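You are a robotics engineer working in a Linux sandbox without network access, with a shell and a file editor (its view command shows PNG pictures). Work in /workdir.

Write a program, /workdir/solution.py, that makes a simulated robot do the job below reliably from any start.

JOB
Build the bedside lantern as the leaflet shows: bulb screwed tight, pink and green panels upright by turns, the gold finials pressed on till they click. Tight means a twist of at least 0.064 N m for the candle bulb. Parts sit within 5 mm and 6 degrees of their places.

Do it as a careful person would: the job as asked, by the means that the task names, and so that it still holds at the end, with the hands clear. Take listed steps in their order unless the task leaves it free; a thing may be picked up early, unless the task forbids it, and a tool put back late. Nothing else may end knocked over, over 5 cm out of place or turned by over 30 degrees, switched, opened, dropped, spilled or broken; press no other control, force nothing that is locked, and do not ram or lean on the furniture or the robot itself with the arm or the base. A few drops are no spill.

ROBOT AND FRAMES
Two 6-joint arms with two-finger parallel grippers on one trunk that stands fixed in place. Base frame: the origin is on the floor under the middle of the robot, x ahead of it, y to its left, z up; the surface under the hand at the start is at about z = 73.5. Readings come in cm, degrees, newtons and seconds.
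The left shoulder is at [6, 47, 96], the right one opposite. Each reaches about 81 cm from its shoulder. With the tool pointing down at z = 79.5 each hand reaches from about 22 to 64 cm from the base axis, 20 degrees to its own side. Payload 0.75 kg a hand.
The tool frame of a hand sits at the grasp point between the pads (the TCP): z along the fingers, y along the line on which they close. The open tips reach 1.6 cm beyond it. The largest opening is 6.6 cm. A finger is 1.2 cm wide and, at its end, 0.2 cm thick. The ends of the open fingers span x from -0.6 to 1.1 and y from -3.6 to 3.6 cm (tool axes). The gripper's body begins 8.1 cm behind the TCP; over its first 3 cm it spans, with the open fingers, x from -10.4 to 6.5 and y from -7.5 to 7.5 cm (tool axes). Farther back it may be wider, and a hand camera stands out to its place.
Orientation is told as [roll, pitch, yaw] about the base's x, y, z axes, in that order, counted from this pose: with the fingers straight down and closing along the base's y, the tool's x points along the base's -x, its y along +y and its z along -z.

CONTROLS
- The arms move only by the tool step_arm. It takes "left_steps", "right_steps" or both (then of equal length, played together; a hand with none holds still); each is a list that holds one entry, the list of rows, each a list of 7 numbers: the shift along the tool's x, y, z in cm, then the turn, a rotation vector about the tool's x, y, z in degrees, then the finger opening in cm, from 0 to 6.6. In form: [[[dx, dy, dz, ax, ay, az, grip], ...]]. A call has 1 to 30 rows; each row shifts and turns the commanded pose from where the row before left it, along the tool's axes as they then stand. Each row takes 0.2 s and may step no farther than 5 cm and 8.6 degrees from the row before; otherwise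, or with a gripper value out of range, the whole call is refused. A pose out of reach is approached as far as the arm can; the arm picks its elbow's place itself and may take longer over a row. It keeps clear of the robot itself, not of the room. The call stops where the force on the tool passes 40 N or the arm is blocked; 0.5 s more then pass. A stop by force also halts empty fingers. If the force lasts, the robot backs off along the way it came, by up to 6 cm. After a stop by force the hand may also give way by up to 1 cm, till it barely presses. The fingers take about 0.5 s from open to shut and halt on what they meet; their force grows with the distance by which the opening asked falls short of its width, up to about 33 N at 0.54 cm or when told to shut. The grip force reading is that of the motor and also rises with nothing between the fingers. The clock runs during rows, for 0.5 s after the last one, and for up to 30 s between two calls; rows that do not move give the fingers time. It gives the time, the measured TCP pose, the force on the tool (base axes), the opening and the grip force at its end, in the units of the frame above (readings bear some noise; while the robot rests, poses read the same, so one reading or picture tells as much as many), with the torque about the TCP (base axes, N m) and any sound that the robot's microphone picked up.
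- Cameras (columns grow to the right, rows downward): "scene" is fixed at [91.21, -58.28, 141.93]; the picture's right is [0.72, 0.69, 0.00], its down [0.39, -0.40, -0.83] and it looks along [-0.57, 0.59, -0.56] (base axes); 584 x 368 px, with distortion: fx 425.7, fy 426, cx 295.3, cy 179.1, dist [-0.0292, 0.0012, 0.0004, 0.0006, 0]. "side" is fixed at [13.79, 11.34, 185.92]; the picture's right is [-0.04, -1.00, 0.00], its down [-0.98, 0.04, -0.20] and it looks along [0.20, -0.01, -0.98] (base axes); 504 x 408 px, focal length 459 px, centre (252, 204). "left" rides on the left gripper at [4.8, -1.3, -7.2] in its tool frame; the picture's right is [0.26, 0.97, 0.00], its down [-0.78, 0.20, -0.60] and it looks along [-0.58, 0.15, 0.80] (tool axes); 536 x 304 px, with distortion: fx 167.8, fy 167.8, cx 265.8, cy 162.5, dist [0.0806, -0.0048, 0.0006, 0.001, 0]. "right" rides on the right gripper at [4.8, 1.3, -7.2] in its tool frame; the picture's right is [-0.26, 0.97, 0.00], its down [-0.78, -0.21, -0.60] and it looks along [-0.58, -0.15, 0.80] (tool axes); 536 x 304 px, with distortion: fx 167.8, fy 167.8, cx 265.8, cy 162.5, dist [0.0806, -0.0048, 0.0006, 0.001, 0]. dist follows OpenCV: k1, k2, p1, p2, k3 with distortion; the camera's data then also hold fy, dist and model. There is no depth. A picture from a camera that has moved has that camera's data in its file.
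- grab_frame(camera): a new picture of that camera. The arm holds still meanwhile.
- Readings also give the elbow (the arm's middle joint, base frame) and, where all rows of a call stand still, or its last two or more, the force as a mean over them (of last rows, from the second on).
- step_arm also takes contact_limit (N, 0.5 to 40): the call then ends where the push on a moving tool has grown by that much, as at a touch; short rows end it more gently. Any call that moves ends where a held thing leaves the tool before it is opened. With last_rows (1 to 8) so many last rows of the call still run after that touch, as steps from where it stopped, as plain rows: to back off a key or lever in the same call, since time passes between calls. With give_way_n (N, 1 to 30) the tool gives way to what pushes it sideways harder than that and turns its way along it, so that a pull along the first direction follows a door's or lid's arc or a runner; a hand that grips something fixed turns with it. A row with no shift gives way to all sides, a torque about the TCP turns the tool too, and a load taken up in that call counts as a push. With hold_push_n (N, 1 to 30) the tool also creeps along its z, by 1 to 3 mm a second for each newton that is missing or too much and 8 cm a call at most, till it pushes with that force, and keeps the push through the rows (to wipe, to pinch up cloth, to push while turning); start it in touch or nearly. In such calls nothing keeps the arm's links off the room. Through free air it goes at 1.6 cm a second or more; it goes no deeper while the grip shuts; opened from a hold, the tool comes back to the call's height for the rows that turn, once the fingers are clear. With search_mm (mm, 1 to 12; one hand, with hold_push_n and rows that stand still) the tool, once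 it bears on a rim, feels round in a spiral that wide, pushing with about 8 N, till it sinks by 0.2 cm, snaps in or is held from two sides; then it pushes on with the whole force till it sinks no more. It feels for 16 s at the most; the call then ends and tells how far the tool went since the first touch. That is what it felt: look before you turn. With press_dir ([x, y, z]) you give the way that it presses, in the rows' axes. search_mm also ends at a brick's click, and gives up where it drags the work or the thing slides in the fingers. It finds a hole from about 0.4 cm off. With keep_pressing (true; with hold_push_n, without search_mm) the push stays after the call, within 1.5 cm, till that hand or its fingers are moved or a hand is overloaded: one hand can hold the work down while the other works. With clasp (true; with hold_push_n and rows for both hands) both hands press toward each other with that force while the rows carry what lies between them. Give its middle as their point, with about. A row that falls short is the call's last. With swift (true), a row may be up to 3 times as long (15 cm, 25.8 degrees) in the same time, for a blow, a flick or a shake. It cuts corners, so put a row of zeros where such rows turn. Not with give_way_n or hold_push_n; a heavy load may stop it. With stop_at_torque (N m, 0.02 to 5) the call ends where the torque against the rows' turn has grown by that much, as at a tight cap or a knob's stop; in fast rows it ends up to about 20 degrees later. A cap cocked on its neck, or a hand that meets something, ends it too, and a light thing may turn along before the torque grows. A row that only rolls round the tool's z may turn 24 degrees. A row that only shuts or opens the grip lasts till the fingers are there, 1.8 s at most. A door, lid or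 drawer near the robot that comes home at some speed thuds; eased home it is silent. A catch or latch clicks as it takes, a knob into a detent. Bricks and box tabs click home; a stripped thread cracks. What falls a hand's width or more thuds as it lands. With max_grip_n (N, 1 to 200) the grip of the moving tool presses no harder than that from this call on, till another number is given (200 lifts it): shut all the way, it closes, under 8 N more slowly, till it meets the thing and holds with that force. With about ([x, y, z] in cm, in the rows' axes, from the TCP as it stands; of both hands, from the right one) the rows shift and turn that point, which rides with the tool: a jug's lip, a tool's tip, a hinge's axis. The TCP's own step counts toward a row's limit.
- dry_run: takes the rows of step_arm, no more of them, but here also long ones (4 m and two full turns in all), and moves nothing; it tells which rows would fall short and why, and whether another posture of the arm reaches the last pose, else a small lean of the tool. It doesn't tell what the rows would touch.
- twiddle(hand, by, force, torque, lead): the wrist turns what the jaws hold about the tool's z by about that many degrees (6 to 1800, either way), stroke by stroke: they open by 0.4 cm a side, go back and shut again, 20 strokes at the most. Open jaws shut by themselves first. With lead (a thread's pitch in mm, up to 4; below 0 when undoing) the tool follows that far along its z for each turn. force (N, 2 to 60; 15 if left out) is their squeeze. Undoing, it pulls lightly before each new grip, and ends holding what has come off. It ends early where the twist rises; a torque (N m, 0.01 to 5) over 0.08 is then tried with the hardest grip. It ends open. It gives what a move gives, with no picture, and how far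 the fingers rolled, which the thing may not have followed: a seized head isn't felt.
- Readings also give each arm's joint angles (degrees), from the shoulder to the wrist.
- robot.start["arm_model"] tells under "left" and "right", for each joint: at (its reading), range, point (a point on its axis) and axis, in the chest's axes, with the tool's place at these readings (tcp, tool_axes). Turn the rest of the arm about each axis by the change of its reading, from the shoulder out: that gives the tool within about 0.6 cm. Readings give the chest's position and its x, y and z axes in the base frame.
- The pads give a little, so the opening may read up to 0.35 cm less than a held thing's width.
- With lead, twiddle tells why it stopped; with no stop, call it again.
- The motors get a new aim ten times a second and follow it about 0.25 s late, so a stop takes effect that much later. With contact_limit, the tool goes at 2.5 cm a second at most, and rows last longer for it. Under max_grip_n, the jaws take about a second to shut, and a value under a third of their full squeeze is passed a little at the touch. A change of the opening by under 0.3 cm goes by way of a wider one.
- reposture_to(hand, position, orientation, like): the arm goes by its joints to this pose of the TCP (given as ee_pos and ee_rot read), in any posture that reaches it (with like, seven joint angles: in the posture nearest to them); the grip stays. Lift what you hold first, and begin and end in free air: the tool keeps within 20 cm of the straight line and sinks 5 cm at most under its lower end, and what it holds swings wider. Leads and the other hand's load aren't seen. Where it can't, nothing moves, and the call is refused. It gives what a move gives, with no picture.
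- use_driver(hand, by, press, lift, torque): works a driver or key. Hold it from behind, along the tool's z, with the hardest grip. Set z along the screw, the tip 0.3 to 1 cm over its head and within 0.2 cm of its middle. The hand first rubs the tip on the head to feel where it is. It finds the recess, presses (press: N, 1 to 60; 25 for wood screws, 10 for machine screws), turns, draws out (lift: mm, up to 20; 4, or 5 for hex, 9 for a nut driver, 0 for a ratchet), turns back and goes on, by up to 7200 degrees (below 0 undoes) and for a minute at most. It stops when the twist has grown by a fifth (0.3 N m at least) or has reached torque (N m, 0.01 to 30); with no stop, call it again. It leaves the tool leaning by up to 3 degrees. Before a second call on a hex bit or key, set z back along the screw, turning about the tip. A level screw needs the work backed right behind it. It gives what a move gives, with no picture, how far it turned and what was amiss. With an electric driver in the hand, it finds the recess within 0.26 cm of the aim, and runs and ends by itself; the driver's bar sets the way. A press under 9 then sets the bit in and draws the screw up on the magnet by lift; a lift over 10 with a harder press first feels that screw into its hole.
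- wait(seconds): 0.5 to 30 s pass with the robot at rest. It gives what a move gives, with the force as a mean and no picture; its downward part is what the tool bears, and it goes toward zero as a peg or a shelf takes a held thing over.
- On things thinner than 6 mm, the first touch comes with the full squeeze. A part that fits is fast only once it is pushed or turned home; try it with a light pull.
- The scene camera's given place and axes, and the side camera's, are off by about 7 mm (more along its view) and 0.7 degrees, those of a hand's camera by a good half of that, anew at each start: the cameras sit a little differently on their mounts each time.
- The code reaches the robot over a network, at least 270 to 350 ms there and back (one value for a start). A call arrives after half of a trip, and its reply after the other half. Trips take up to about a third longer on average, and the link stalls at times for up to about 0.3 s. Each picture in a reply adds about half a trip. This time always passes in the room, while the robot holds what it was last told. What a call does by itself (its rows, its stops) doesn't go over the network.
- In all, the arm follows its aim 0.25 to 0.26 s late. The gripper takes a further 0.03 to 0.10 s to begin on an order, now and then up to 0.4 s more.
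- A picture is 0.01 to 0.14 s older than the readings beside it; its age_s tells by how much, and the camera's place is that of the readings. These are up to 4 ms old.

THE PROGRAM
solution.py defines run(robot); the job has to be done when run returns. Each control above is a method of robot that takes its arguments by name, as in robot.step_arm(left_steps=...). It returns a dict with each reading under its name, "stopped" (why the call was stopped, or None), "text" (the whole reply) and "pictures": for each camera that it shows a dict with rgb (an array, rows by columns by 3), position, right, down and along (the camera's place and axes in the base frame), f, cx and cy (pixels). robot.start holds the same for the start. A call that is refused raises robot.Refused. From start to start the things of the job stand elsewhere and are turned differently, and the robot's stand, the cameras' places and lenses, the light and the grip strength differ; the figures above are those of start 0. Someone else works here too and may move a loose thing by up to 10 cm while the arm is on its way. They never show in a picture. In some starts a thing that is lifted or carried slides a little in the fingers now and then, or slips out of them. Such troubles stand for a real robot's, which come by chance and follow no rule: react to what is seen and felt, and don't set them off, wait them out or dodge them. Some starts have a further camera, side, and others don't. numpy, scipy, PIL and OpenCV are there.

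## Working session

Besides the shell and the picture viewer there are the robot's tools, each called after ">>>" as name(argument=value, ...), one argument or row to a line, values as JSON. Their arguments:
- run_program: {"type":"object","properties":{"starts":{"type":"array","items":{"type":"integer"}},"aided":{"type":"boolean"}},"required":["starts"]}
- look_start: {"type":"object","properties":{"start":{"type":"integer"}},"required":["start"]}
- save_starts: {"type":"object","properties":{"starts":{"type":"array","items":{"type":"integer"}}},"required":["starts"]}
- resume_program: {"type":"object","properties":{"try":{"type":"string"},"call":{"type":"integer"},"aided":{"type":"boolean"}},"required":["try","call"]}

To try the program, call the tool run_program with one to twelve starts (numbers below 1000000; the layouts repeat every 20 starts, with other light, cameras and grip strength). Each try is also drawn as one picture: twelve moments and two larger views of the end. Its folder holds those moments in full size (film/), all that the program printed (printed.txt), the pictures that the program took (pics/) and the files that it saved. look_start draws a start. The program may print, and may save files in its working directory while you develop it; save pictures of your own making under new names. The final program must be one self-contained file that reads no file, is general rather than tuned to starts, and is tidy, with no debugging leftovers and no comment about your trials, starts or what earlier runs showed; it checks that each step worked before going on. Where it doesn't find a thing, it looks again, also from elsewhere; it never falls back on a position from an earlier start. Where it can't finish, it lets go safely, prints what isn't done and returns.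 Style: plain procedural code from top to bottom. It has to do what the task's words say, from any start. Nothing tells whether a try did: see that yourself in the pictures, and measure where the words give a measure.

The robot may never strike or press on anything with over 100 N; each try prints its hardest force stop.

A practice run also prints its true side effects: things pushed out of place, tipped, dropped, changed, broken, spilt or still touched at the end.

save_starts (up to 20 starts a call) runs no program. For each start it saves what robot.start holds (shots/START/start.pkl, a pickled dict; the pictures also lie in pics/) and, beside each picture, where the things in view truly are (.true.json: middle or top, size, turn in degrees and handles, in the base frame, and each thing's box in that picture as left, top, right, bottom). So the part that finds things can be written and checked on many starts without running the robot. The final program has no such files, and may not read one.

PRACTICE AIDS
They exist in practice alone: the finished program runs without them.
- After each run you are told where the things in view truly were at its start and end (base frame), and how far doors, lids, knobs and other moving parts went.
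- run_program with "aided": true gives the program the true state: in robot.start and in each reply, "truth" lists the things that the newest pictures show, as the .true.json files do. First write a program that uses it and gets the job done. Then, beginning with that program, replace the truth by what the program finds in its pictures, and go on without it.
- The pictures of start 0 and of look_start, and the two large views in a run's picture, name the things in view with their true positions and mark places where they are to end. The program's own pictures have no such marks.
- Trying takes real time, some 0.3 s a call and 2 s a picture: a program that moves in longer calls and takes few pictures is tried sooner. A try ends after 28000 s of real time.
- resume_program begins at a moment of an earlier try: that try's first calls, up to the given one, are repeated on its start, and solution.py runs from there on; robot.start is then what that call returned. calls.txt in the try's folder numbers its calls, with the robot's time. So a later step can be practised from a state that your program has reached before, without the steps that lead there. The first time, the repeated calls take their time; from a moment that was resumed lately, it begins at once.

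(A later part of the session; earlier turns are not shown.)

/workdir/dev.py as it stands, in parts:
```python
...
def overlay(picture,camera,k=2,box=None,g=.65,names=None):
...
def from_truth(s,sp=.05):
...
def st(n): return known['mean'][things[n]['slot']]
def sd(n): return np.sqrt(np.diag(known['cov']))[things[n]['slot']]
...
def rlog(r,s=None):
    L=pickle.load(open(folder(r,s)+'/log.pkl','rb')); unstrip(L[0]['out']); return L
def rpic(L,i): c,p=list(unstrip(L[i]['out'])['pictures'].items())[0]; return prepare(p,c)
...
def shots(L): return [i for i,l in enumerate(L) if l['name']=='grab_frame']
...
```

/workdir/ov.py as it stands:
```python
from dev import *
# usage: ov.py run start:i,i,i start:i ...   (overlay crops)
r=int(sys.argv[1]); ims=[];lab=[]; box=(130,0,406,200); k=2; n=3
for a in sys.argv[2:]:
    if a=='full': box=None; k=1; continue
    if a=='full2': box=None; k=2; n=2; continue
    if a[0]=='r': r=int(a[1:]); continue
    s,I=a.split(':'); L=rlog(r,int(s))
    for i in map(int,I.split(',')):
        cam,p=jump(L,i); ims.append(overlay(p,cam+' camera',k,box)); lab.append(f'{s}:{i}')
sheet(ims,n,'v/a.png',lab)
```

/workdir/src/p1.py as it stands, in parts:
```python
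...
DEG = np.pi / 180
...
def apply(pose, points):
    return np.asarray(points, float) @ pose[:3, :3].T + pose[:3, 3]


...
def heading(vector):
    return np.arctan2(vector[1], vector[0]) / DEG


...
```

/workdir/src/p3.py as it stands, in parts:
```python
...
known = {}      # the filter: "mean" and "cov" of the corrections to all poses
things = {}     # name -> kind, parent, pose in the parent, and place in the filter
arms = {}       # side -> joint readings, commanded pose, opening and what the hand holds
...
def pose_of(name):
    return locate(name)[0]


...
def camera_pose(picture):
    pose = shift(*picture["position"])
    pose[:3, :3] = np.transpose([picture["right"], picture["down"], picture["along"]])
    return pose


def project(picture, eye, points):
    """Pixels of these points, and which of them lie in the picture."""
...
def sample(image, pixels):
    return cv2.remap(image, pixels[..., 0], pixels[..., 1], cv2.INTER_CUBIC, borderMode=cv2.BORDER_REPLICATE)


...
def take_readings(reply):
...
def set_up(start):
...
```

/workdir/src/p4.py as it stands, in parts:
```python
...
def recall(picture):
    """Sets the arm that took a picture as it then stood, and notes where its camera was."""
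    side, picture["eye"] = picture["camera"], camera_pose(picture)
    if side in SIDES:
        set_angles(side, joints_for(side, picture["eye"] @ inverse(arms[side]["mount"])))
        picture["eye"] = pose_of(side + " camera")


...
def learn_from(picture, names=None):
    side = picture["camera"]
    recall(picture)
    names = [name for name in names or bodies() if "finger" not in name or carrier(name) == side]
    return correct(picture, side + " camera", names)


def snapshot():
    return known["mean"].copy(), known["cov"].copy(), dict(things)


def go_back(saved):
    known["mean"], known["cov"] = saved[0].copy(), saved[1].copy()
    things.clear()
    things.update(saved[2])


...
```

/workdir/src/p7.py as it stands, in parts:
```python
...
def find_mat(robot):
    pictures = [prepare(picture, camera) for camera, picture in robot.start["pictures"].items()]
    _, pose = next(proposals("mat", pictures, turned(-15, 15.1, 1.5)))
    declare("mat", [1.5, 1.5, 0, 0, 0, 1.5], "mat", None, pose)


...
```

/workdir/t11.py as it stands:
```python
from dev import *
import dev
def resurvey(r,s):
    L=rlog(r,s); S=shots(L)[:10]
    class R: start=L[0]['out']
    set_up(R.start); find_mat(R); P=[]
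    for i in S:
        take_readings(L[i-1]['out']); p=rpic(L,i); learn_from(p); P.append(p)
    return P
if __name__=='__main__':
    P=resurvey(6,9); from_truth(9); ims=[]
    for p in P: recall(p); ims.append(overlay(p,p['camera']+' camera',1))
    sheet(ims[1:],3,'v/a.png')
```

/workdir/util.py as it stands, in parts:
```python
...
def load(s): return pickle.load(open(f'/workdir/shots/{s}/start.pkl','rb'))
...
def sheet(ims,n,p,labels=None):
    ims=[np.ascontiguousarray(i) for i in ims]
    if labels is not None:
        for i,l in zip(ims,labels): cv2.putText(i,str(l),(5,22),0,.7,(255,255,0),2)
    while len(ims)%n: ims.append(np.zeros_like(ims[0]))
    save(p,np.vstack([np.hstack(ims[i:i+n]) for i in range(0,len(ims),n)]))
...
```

View /workdir/v/a.png

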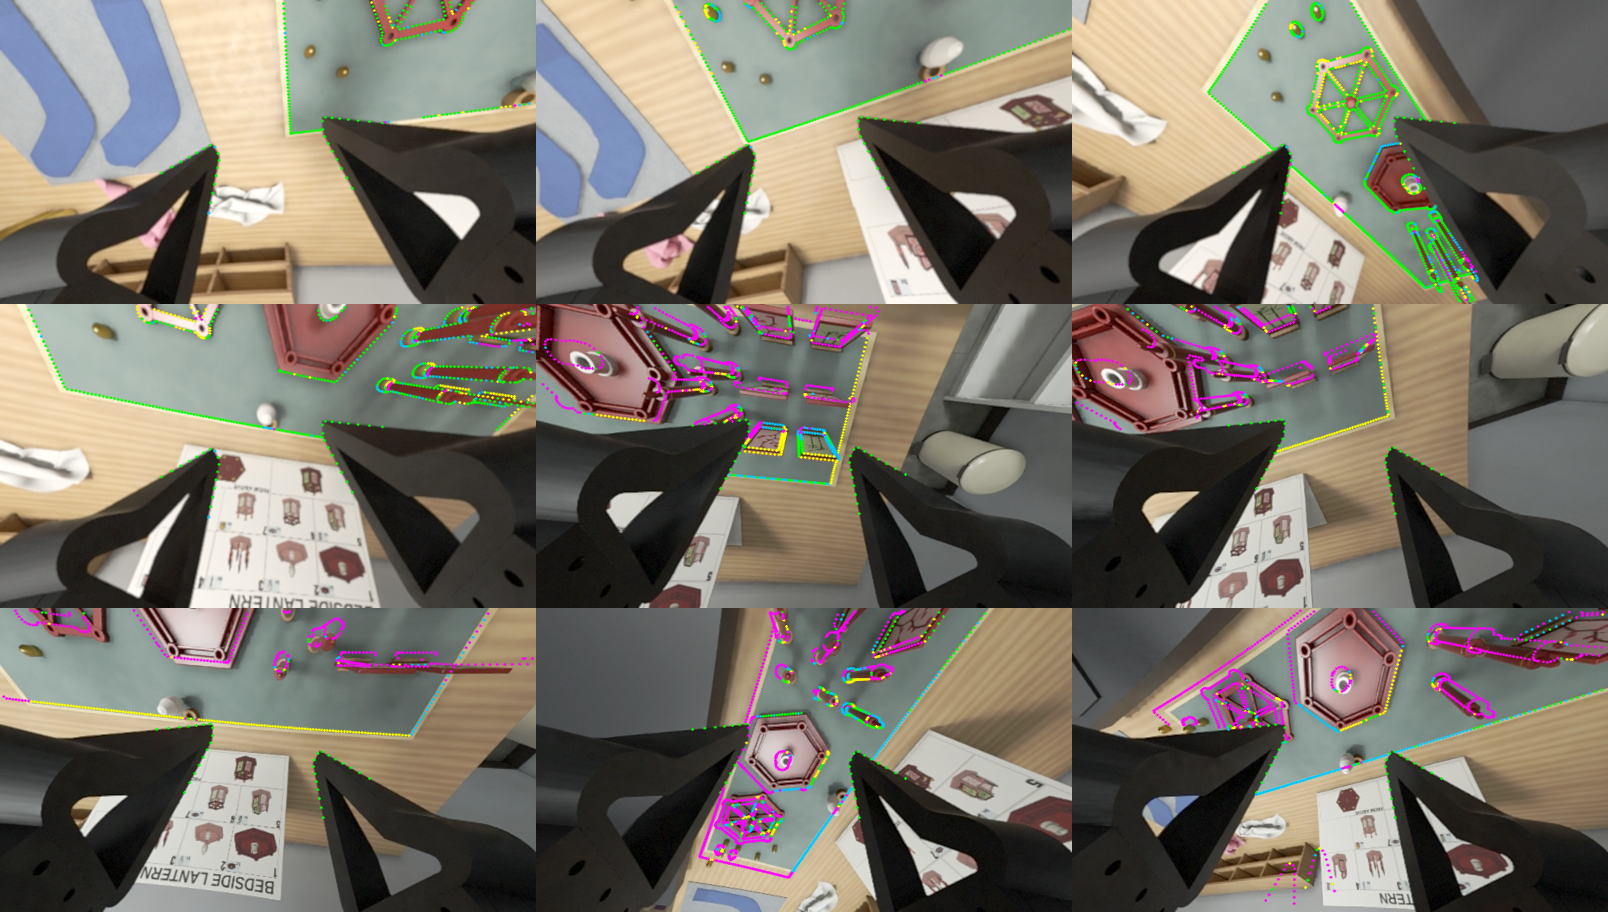

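View /workdir/start0/pics/000_scene.png

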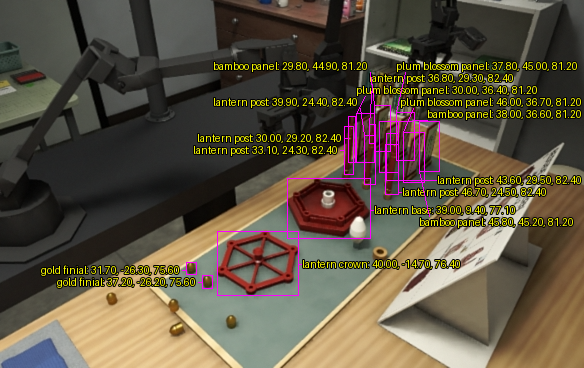

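```bash
cd /workdir && cat > t12.py <<'E'
from t11 import *
r,s=int(sys.argv[1]),int(sys.argv[2])
L=rlog(r,s); S=shots(L)[:10]
class R: start=L[0]['out']
set_up(R.start); find_mat(R); from_truth(s); P=[]
print('mat',pose_of('mat')[:3,3])
for k,i in enumerate(S):
    take_readings(L[i-1]['out']); p=rpic(L,i); side=p['camera']; P.append(p)
    if k in(0,5):
        sv=snapshot(); best=None
        rng=np.random.default_rng(0)
        for t in range(12):
            go_back(sv)
            if t:
                sl=things[side+' offset']['slot']; known['mean'][sl]=rng.normal(size=6)*[.6,.6,.8,2,2,3]
            m=learn_from(p); sc=sum(a*b for a,b in m.values())/sum(a for a,b in m.values())
            if best is None or sc>best[0]: best=sc,snapshot()
            print('   ',t,'%.2f'%sc,st(side+' offset'))
        go_back(best[1])
    else: m=learn_from(p)
    print(side,'%.2f'%(sum(a*b for a,b in m.values())/sum(a for a,b in m.values())),(arms[side]['angles']/DEG).round(),st(side+' offset'),st(side+' flex'),st(side+' camera'))
print('mat',pose_of('mat')[:3,3],heading(pose_of('mat')[:3,0]))
ims=[]
for p in P: recall(p); ims.append(overlay(p,p['camera']+' camera',1))
sheet(ims[1:],3,'v/a.png')
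print('without truth')
set_up(R.start); find_mat(R)
for k,i in enumerate(S):
    take_readings(L[i-1]['out']); p=rpic(L,i); side=p['camera']; m=learn_from(p)
    print(side,'%.2f'%m['mat'][1],st(side+' offset'),st(side+' flex'),st(side+' camera'),pose_of('mat')[:2,3],'%.2f'%heading(pose_of('mat')[:3,0]))
E
python t12.py 6 9
```

```text
mat [37.6 -3.2 74.4]
    0 1.00 [ 0.22 -0.14 -0.06 -0.96  0.23  0.86]
    1 1.00 [ 0.24 -0.37  0.28 -0.97 -0.02  0.93]
    2 1.00 [ 0.9   0.24 -0.72 -1.29  0.72  1.53]
    3 0.99 [-0.71  0.21 -0.14 -0.6   0.13 -0.22]
    4 0.99 [ 0.31  0.18 -0.39 -0.99  0.44  1.  ]
    5 1.00 [ 0.73 -0.04 -0.44 -1.22  0.56  1.42]
    6 0.99 [-0.2  -0.1   0.02 -0.78  0.14  0.42]
    7 1.00 [-0.11 -0.4   0.48 -0.78 -0.2   0.59]
    8 1.00 [ 1.03  0.04 -0.55 -1.31  0.75  1.89]
    9 1.00 [ 1.03  0.15 -0.52 -1.33  0.61  1.81]
    10 1.00 [-0.56 -0.03  0.31 -0.61 -0.21 -0.04]
    11 1.00 [ 0.02 -0.9   0.97 -0.82 -0.49  0.66]
right 1.00 [-11. -19. 115.   3.  92.  18.] [ 0.02 -0.9   0.97 -0.82 -0.49  0.66] [ 0.   -0.01 -0.01 -0.    0.    0.  ] [ 0.15 -0.04 -0.19  0.15 -0.13  0.03]
right 0.97 [-4. 10. 84. -1. 96. -9.] [ 0.02 -0.8   0.79 -0.89 -0.4   0.51] [ 0.    0.02 -0.01 -0.01  0.    0.  ] [ 0.13 -0.01 -0.19  0.22 -0.01  0.13]
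right 0.98 [ 20.  25.  62.   5. 103.  27.] [ 0.11 -0.82  0.85 -0.9  -0.49  0.44] [ 0.    0.03 -0.01 -0.01  0.    0.  ] [ 0.13 -0.01 -0.18  0.21 -0.07  0.13]
right 0.97 [ 40.  -1.  98.  -3.  93. -21.] [ 0.49 -0.5   0.34 -1.15 -0.26  0.55] [ 0.    0.1  -0.02 -0.01 -0.    0.  ] [ 0.12 -0.01 -0.2   0.21  0.05  0.13]
right 0.93 [ 41.  43.  30.   5. 111.  18.] [ 0.61 -0.29  0.08 -1.24  0.03  0.71] [ 0.    0.24 -0.03 -0.01 -0.01  0.  ] [ 0.15 -0.01 -0.19  0.2  -0.17  0.14]
    0 0.94 [-0.29 -0.71  1.03  1.1  -1.2  -1.05]
    1 0.94 [-0.28 -0.79  1.13  1.1  -1.32 -1.03]
    2 0.94 [-0.14 -0.56  0.84  0.93 -1.03 -0.82]
    3 0.94 [-0.46 -0.64  0.91  1.3  -1.09 -1.27]
    4 0.94 [-0.27 -0.61  0.93  1.11 -1.09 -1.02]
    5 0.94 [-0.16 -0.64  0.88  0.95 -1.08 -0.86]
    6 0.94 [-0.38 -0.72  1.03  1.21 -1.2  -1.16]
    7 0.94 [-0.36 -0.83  1.22  1.2  -1.42 -1.11]
    8 0.93 [-0.12 -0.58  0.86  0.91 -1.01 -0.75]
    9 0.94 [-0.09 -0.57  0.88  0.87 -1.06 -0.74]
    10 0.94 [-0.43 -0.73  1.1   1.29 -1.28 -1.27]
    11 0.94 [-0.33 -0.97  1.37  1.13 -1.55 -1.13]
left 0.94 [30.  4. 91.  4. 94. 21.] [-0.14 -0.56  0.84  0.93 -1.03 -0.82] [ 0.   -0.07  0.03 -0.   -0.    0.  ] [ 0.29 -0.04 -0.48  0.48 -0.37  0.06]
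left 0.91 [ 26.  30.  50.  -2. 111.  -8.] [-0.29 -0.57  0.89  1.09 -1.01 -1.08] [ 0.    0.05  0.03 -0.02 -0.    0.  ] [ 0.3  -0.1  -0.46  0.24 -0.49 -0.06]
left 0.95 [ 41.  40.  32.   5. 107.  29.] [-0.14 -0.44  0.77  0.87 -0.79 -0.68] [ 0.    0.06  0.03 -0.05  0.03  0.  ] [ 0.34 -0.   -0.46  0.62 -0.66  0.2 ]
left 0.94 [ 59.  29.  52.  -4. 109. -22.] [-0.18 -0.55  0.86  0.99 -0.96 -0.78] [ 0.    0.07  0.03 -0.06  0.04  0.  ] [ 0.32 -0.04 -0.46  0.44 -0.6   0.11]
left 0.95 [ 60.  41.  30.   3. 103.  19.] [-0.11 -0.52  0.86  0.92 -0.94 -0.66] [ 0.    0.04  0.03 -0.07  0.06  0.  ] [ 0.33 -0.02 -0.46  0.5  -0.64  0.16]
mat [37.88 -4.   74.4 ] -2.218190982014923
without truth
right 1.00 [ 0.05 -0.09 -0.1  -0.85  0.34  0.41] [ 0. -0. -0.  0. -0.  0.] [ 0.14 -0.05 -0.2   0.12 -0.05 -0.  ] [37.97 -4.07] -2.58
right 0.94 [ 0.02 -0.09 -0.15 -0.98  0.33  0.19] [ 0.  0. -0. -0. -0.  0.] [ 0.14 -0.04 -0.19  0.13 -0.07  0.03] [37.87 -4.15] -2.39
right 0.96 [ 0.05 -0.12 -0.09 -1.03  0.01  0.27] [ 0.  0. -0. -0. -0.  0.] [ 0.13 -0.03 -0.18  0.16 -0.06  0.06] [38.12 -4.23] -2.40
right 0.97 [ 0.1  -0.08 -0.28 -1.25  0.2   0.55] [ 0.    0.03 -0.01 -0.01 -0.    0.  ] [ 0.12 -0.04 -0.2   0.13  0.04  0.05] [38.16 -4.39] -2.55
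right 0.97 [ 0.08  0.1  -0.49 -1.25  0.35  0.5 ] [ 0.    0.15 -0.01 -0.01 -0.    0.  ] [ 0.14 -0.03 -0.2   0.15 -0.06  0.08] [38.14 -4.39] -2.52
left 0.92 [-0.31  1.02  1.18  0.5  -3.37 -1.45] [ 0.    0.06  0.03 -0.    0.    0.  ] [ 0.23 -0.11 -0.46  0.18 -0.07 -0.06] [37.96 -4.27] -2.28
left 1.00 [-0.15  1.56  0.65  0.21 -3.18 -1.41] [ 0.    0.17  0.01  0.01 -0.    0.  ] [ 0.27 -0.04 -0.46  0.53 -0.31  0.1 ] [38.19 -4.43] -2.59
left 0.95 [-0.38  1.74  0.07  0.6  -1.35 -0.57] [ 0.    0.17 -0.    0.03  0.08  0.  ] [ 0.27 -0.08 -0.44  0.32 -0.38  0.01] [37.65 -4.01] -1.88
left 0.51 [-0.46  1.68  0.11  0.73 -1.61 -0.79] [ 0.    0.13 -0.    0.01  0.1   0.  ] [ 0.26 -0.13 -0.42  0.08 -0.4  -0.13] [37.74 -4.06] -2.02
left 0.50 [-0.53  1.54  0.37  0.69 -1.98 -1.08] [0.   0.06 0.   0.02 0.08 0.  ] [ 0.27 -0.13 -0.41  0.07 -0.44 -0.14] [37.85 -4.11] -2.19
```

```bash
cd /workdir && cat > t13.py <<'E'
from t11 import *
r,s=int(sys.argv[1]),int(sys.argv[2])
L=rlog(r,s); S=shots(L)[:10]
class R: start=L[0]['out']
set_up(R.start); find_mat(R); ims=[]
for k,i in enumerate(S):
    take_readings(L[i-1]['out']); p=rpic(L,i); side=p['camera']
    if k in (5,6,7): ims.append(overlay(p,side+' camera',1))
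    m=learn_from(p)
    if k in (5,6,7): ims.append(overlay(p,side+' camera',1)); print(sd(side+' offset'))
sheet([up(i,1.5) for i in ims],2,'v/a.png')
E
python t13.py 6 9
```

```text
[0.49 0.42 0.57 0.43 0.71 0.69]
[0.41 0.38 0.53 0.39 0.64 0.55]
[0.28 0.36 0.49 0.29 0.39 0.46]
```

View /workdir/v/a.png

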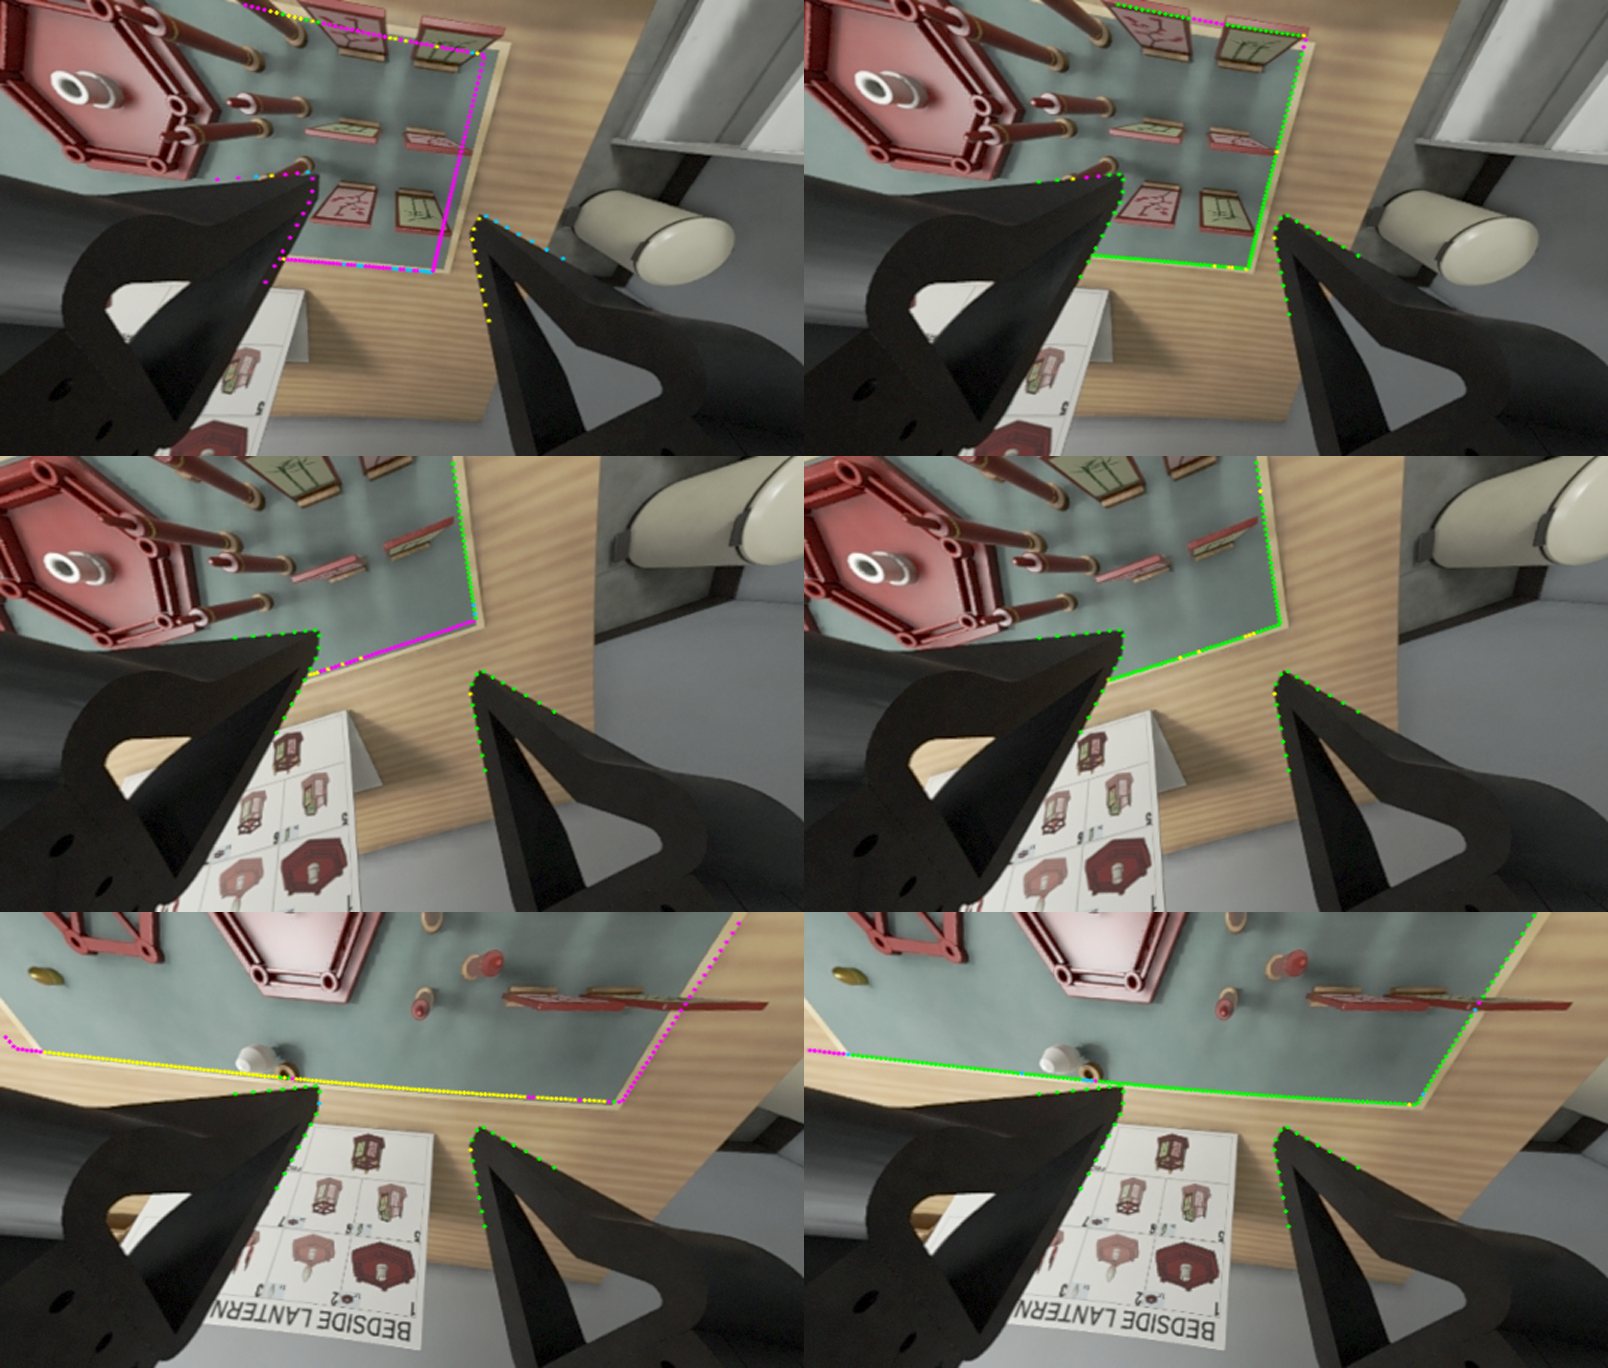

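```bash
cd /workdir && for s in 0 3 13; do echo "== $s"; grep -v " find " runs/006_start$s/notes.txt | cut -c1-170 | head -50 | tail -32; done
```

```text
== 0
[25 43s] found ['post 5', 'post 6', 'ring']
[25 43s] CHECKPOINT
[25 43s] plan 0.43 left bulb  15.00
[27 64s] inspect bulb 20/1.00
[29 68s] inspect bulb 39/0.49
[31 70s] inspect bulb 41/0.24
[31 70s] Traceback (most recent call last):
  File "solution.py", line 1258, in run
    else: _run(robot)
          ~~~~^^^^^^^
  File "solution.py", line 1205, in run
    build(robot)
    ~~~~~^^^^^^^
  File "solution.py", line 1184, in build
    fill(robot, "bulb", HOLDER, [])
    ~~~~^^^^^^^^^^^^^^^^^^^^^^^^^^^
  File "solution.py", line 1152, in fill
    pick(robot, side, name, grasp)
    ~~~~^^^^^^^^^^^^^^^^^^^^^^^^^^
  File "solution.py", line 1009, in pick
    reach_for(robot, side, name, grasp)
    ~~~~~~~~~^^^^^^^^^^^^^^^^^^^^^^^^^^
  File "solution.py", line 1003, in reach_for
    inspect(robot, side, name)
    ~~~~~~~^^^^^^^^^^^^^^^^^^^
  File "solution.py", line 989, in inspect
    raise Trouble(f"the {name} isn't where it was")
<run_path>.Trouble: the bulb isn't where it was

[31 70s] cpu 19.88
== 3
[24 42s] found ['post 6', 'pink 3']
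[24 42s] CHECKPOINT
[24 42s] plan 0.05 right bulb  15.00
[27 72s] inspect bulb 16/0.82
[29 76s] inspect bulb 41/0.32
[29 76s] Traceback (most recent call last):
  File "solution.py", line 1258, in run
    else: _run(robot)
          ~~~~^^^^^^^
  File "solution.py", line 1205, in run
    build(robot)
    ~~~~~^^^^^^^
  File "solution.py", line 1184, in build
    fill(robot, "bulb", HOLDER, [])
    ~~~~^^^^^^^^^^^^^^^^^^^^^^^^^^^
  File "solution.py", line 1152, in fill
    pick(robot, side, name, grasp)
    ~~~~^^^^^^^^^^^^^^^^^^^^^^^^^^
  File "solution.py", line 1009, in pick
    reach_for(robot, side, name, grasp)
    ~~~~~~~~~^^^^^^^^^^^^^^^^^^^^^^^^^^
  File "solution.py", line 1001, in reach_for
    inspect(robot, side, name)
    ~~~~~~~^^^^^^^^^^^^^^^^^^^
  File "solution.py", line 989, in inspect
    raise Trouble(f"the {name} isn't where it was")
<run_path>.Trouble: the bulb isn't where it was

[29 76s] cpu 22.85
== 13
[42 91s] inspect bulb 42/0.59 base 71/0.99
[42 91s] hover [0.05 0.14 2.02] 0.18 [-0.18 -0.02 -0.08 -1.2   1.08  0.31]
[44 94s] inspect bulb 34/0.69 base 71/1.00
[44 94s] mouth [0.09 0.03 0.52] 0.29 [1.4 1.8 2.4]
[46 96s] inspect bulb 32/0.72 base 70/1.00
[46 96s] bottom [ 0.13  0.03 -0.13] 0.66 [-0.2  0.2  9.8]
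[48 98s] inspect bulb 33/0.81 base 77/1.00
[50 101s] inspect bulb 12/1.00 base 82/1.00
[50 101s] placed bulb [ 0.1   0.01 -0.12] 0.75
[50 101s] CHECKPOINT
[53 111s] inspect bulb 14/0.23
[53 111s] Traceback (most recent call last):
  File "solution.py", line 1258, in run
    else: _run(robot)
          ~~~~^^^^^^^
  File "solution.py", line 1205, in run
    build(robot)
    ~~~~~^^^^^^^
  File "solution.py", line 1185, in build
    tighten(robot)
    ~~~~~~~^^^^^^^
  File "solution.py", line 1169, in tighten
    reach_for(robot, side, "bulb", grasp)
    ~~~~~~~~~^^^^^^^^^^^^^^^^^^^^^^^^^^^^
  File "solution.py", line 999, in reach_for
    inspect(robot, side, name)
    ~~~~~~~^^^^^^^^^^^^^^^^^^^
  File "solution.py", line 989, in inspect
    raise Trouble(f"the {name} isn't where it was")
<run_path>.Trouble: the bulb isn't where it was

[53 111s] cpu 20.10
```

```bash
cd /workdir && python ov.py 6 0:27,29,31 3:27,29 13:48,50,53 9:29
```

```text
(no output)
```

View /workdir/v/a.png

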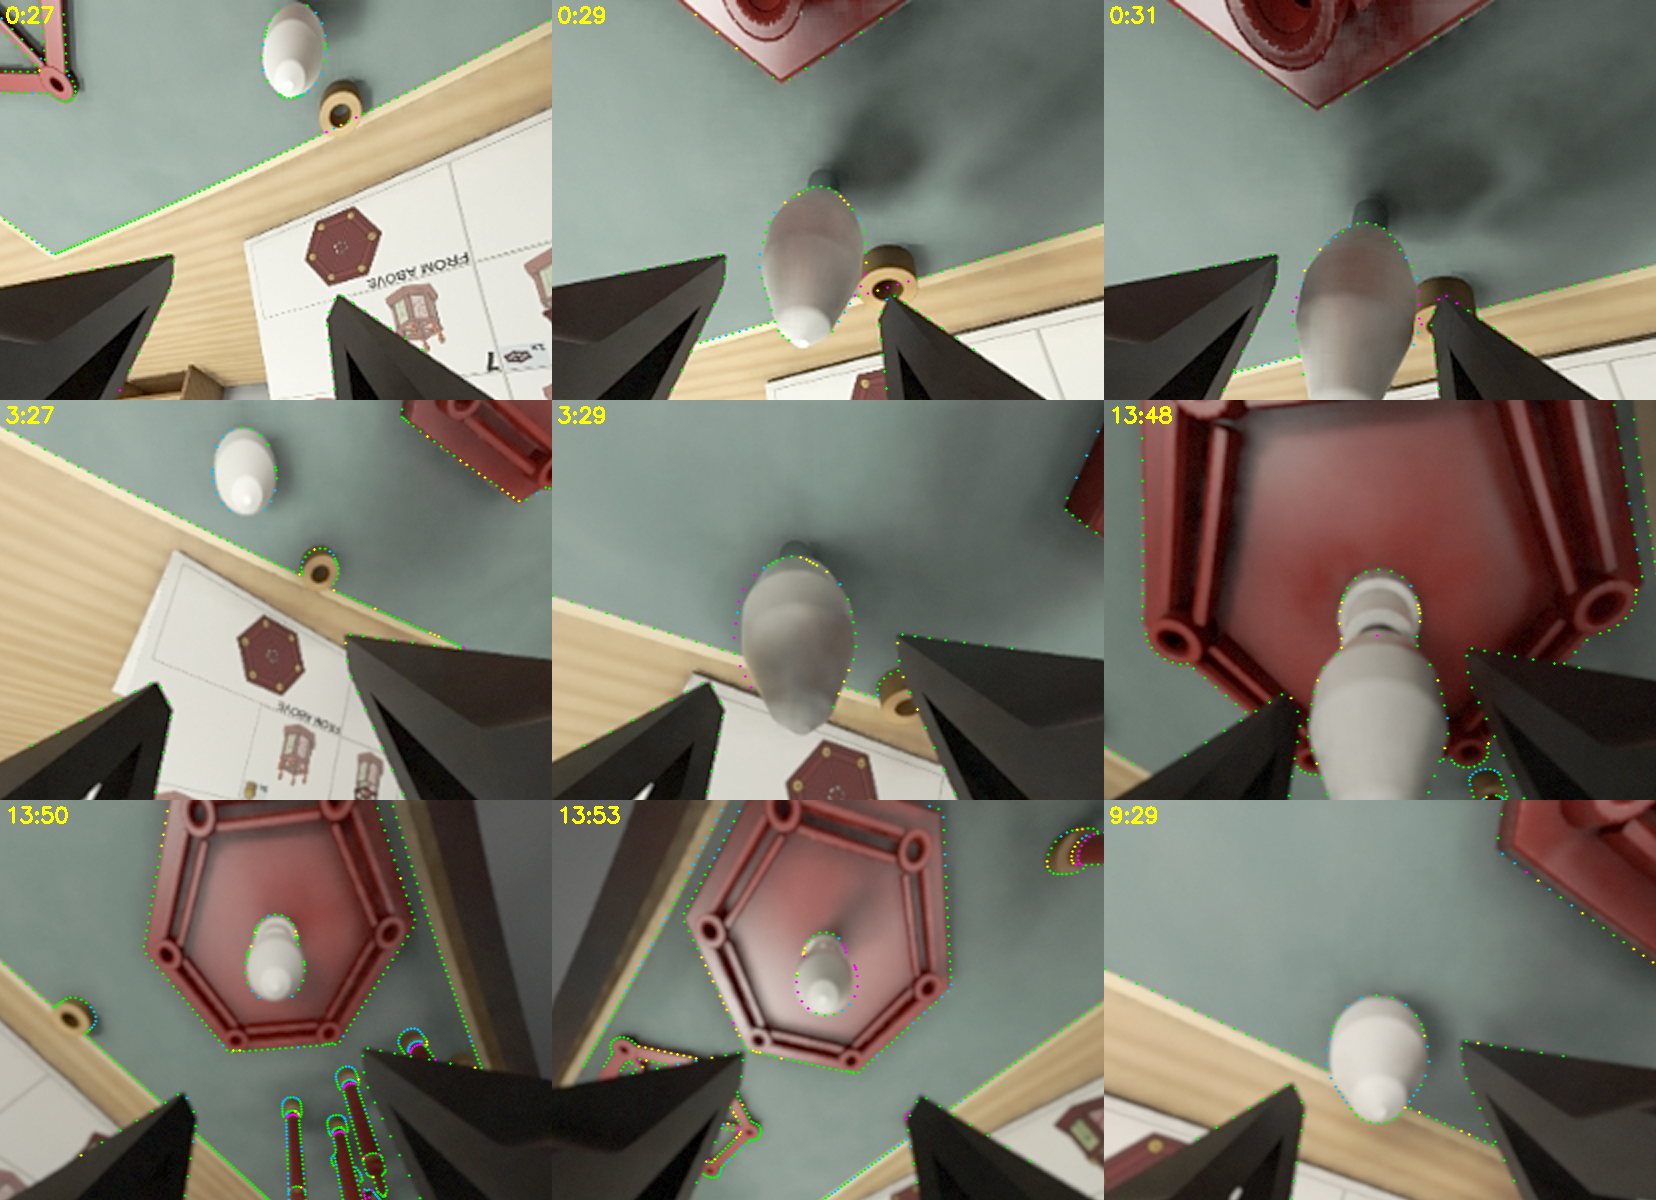

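```bash
cd /workdir && cat > t14.py <<'E'
from dev import *
rows=[]
for s in range(20):
    class R: start=load(s)
    set_up(R.start); find_mat(R)
    for cam,p in R.start['pictures'].items():
        pts=apply(pose_of('mat'),[[x,y,0] for x in np.linspace(-13,13,20) for y in np.linspace(-40,40,50)])
        px,ins=project(p,camera_pose(p),pts)
        if ins.sum()<50: continue
        c=sample(p['rgb'].astype(np.float32),px[ins][None])[0]; t=c.sum(1)+30
        w=(c[:,0]-c[:,1])/t; y=(c[:,1]-c[:,2])/t; ok=(t>150)&(w<0.02)&(y<.12)
        if ok.sum()>30: rows.append((s,cam,np.median(w[ok]),np.median(y[ok]),np.median(t[ok])))
for cam in('scene','side','left','right'):
    a=np.array([r[2:] for r in rows if r[1]==cam]); print(cam,len(a),'warm',np.percentile(a[:,0],[0,50,100])*100,'yellow',np.percentile(a[:,1],[0,50,100])*100,'tot',np.percentile(a[:,2],[0,50,100]))
E
python t14.py
```

```text
scene 20 warm [-5.99 -4.61 -3.13] yellow [0.52 2.32 3.62] tot [257.28 310.78 383.48]
side 20 warm [-5.9  -4.5  -3.49] yellow [1.11 2.12 3.53] tot [233.1  255.83 286.69]
left 20 warm [-6.03 -4.72 -3.41] yellow [0.51 2.01 3.25] tot [220.52 254.82 332.17]
right 19 warm [-7.48 -4.9  -3.76] yellow [0.24 2.37 3.33] tot [281.77 353.5  421.3 ]
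```

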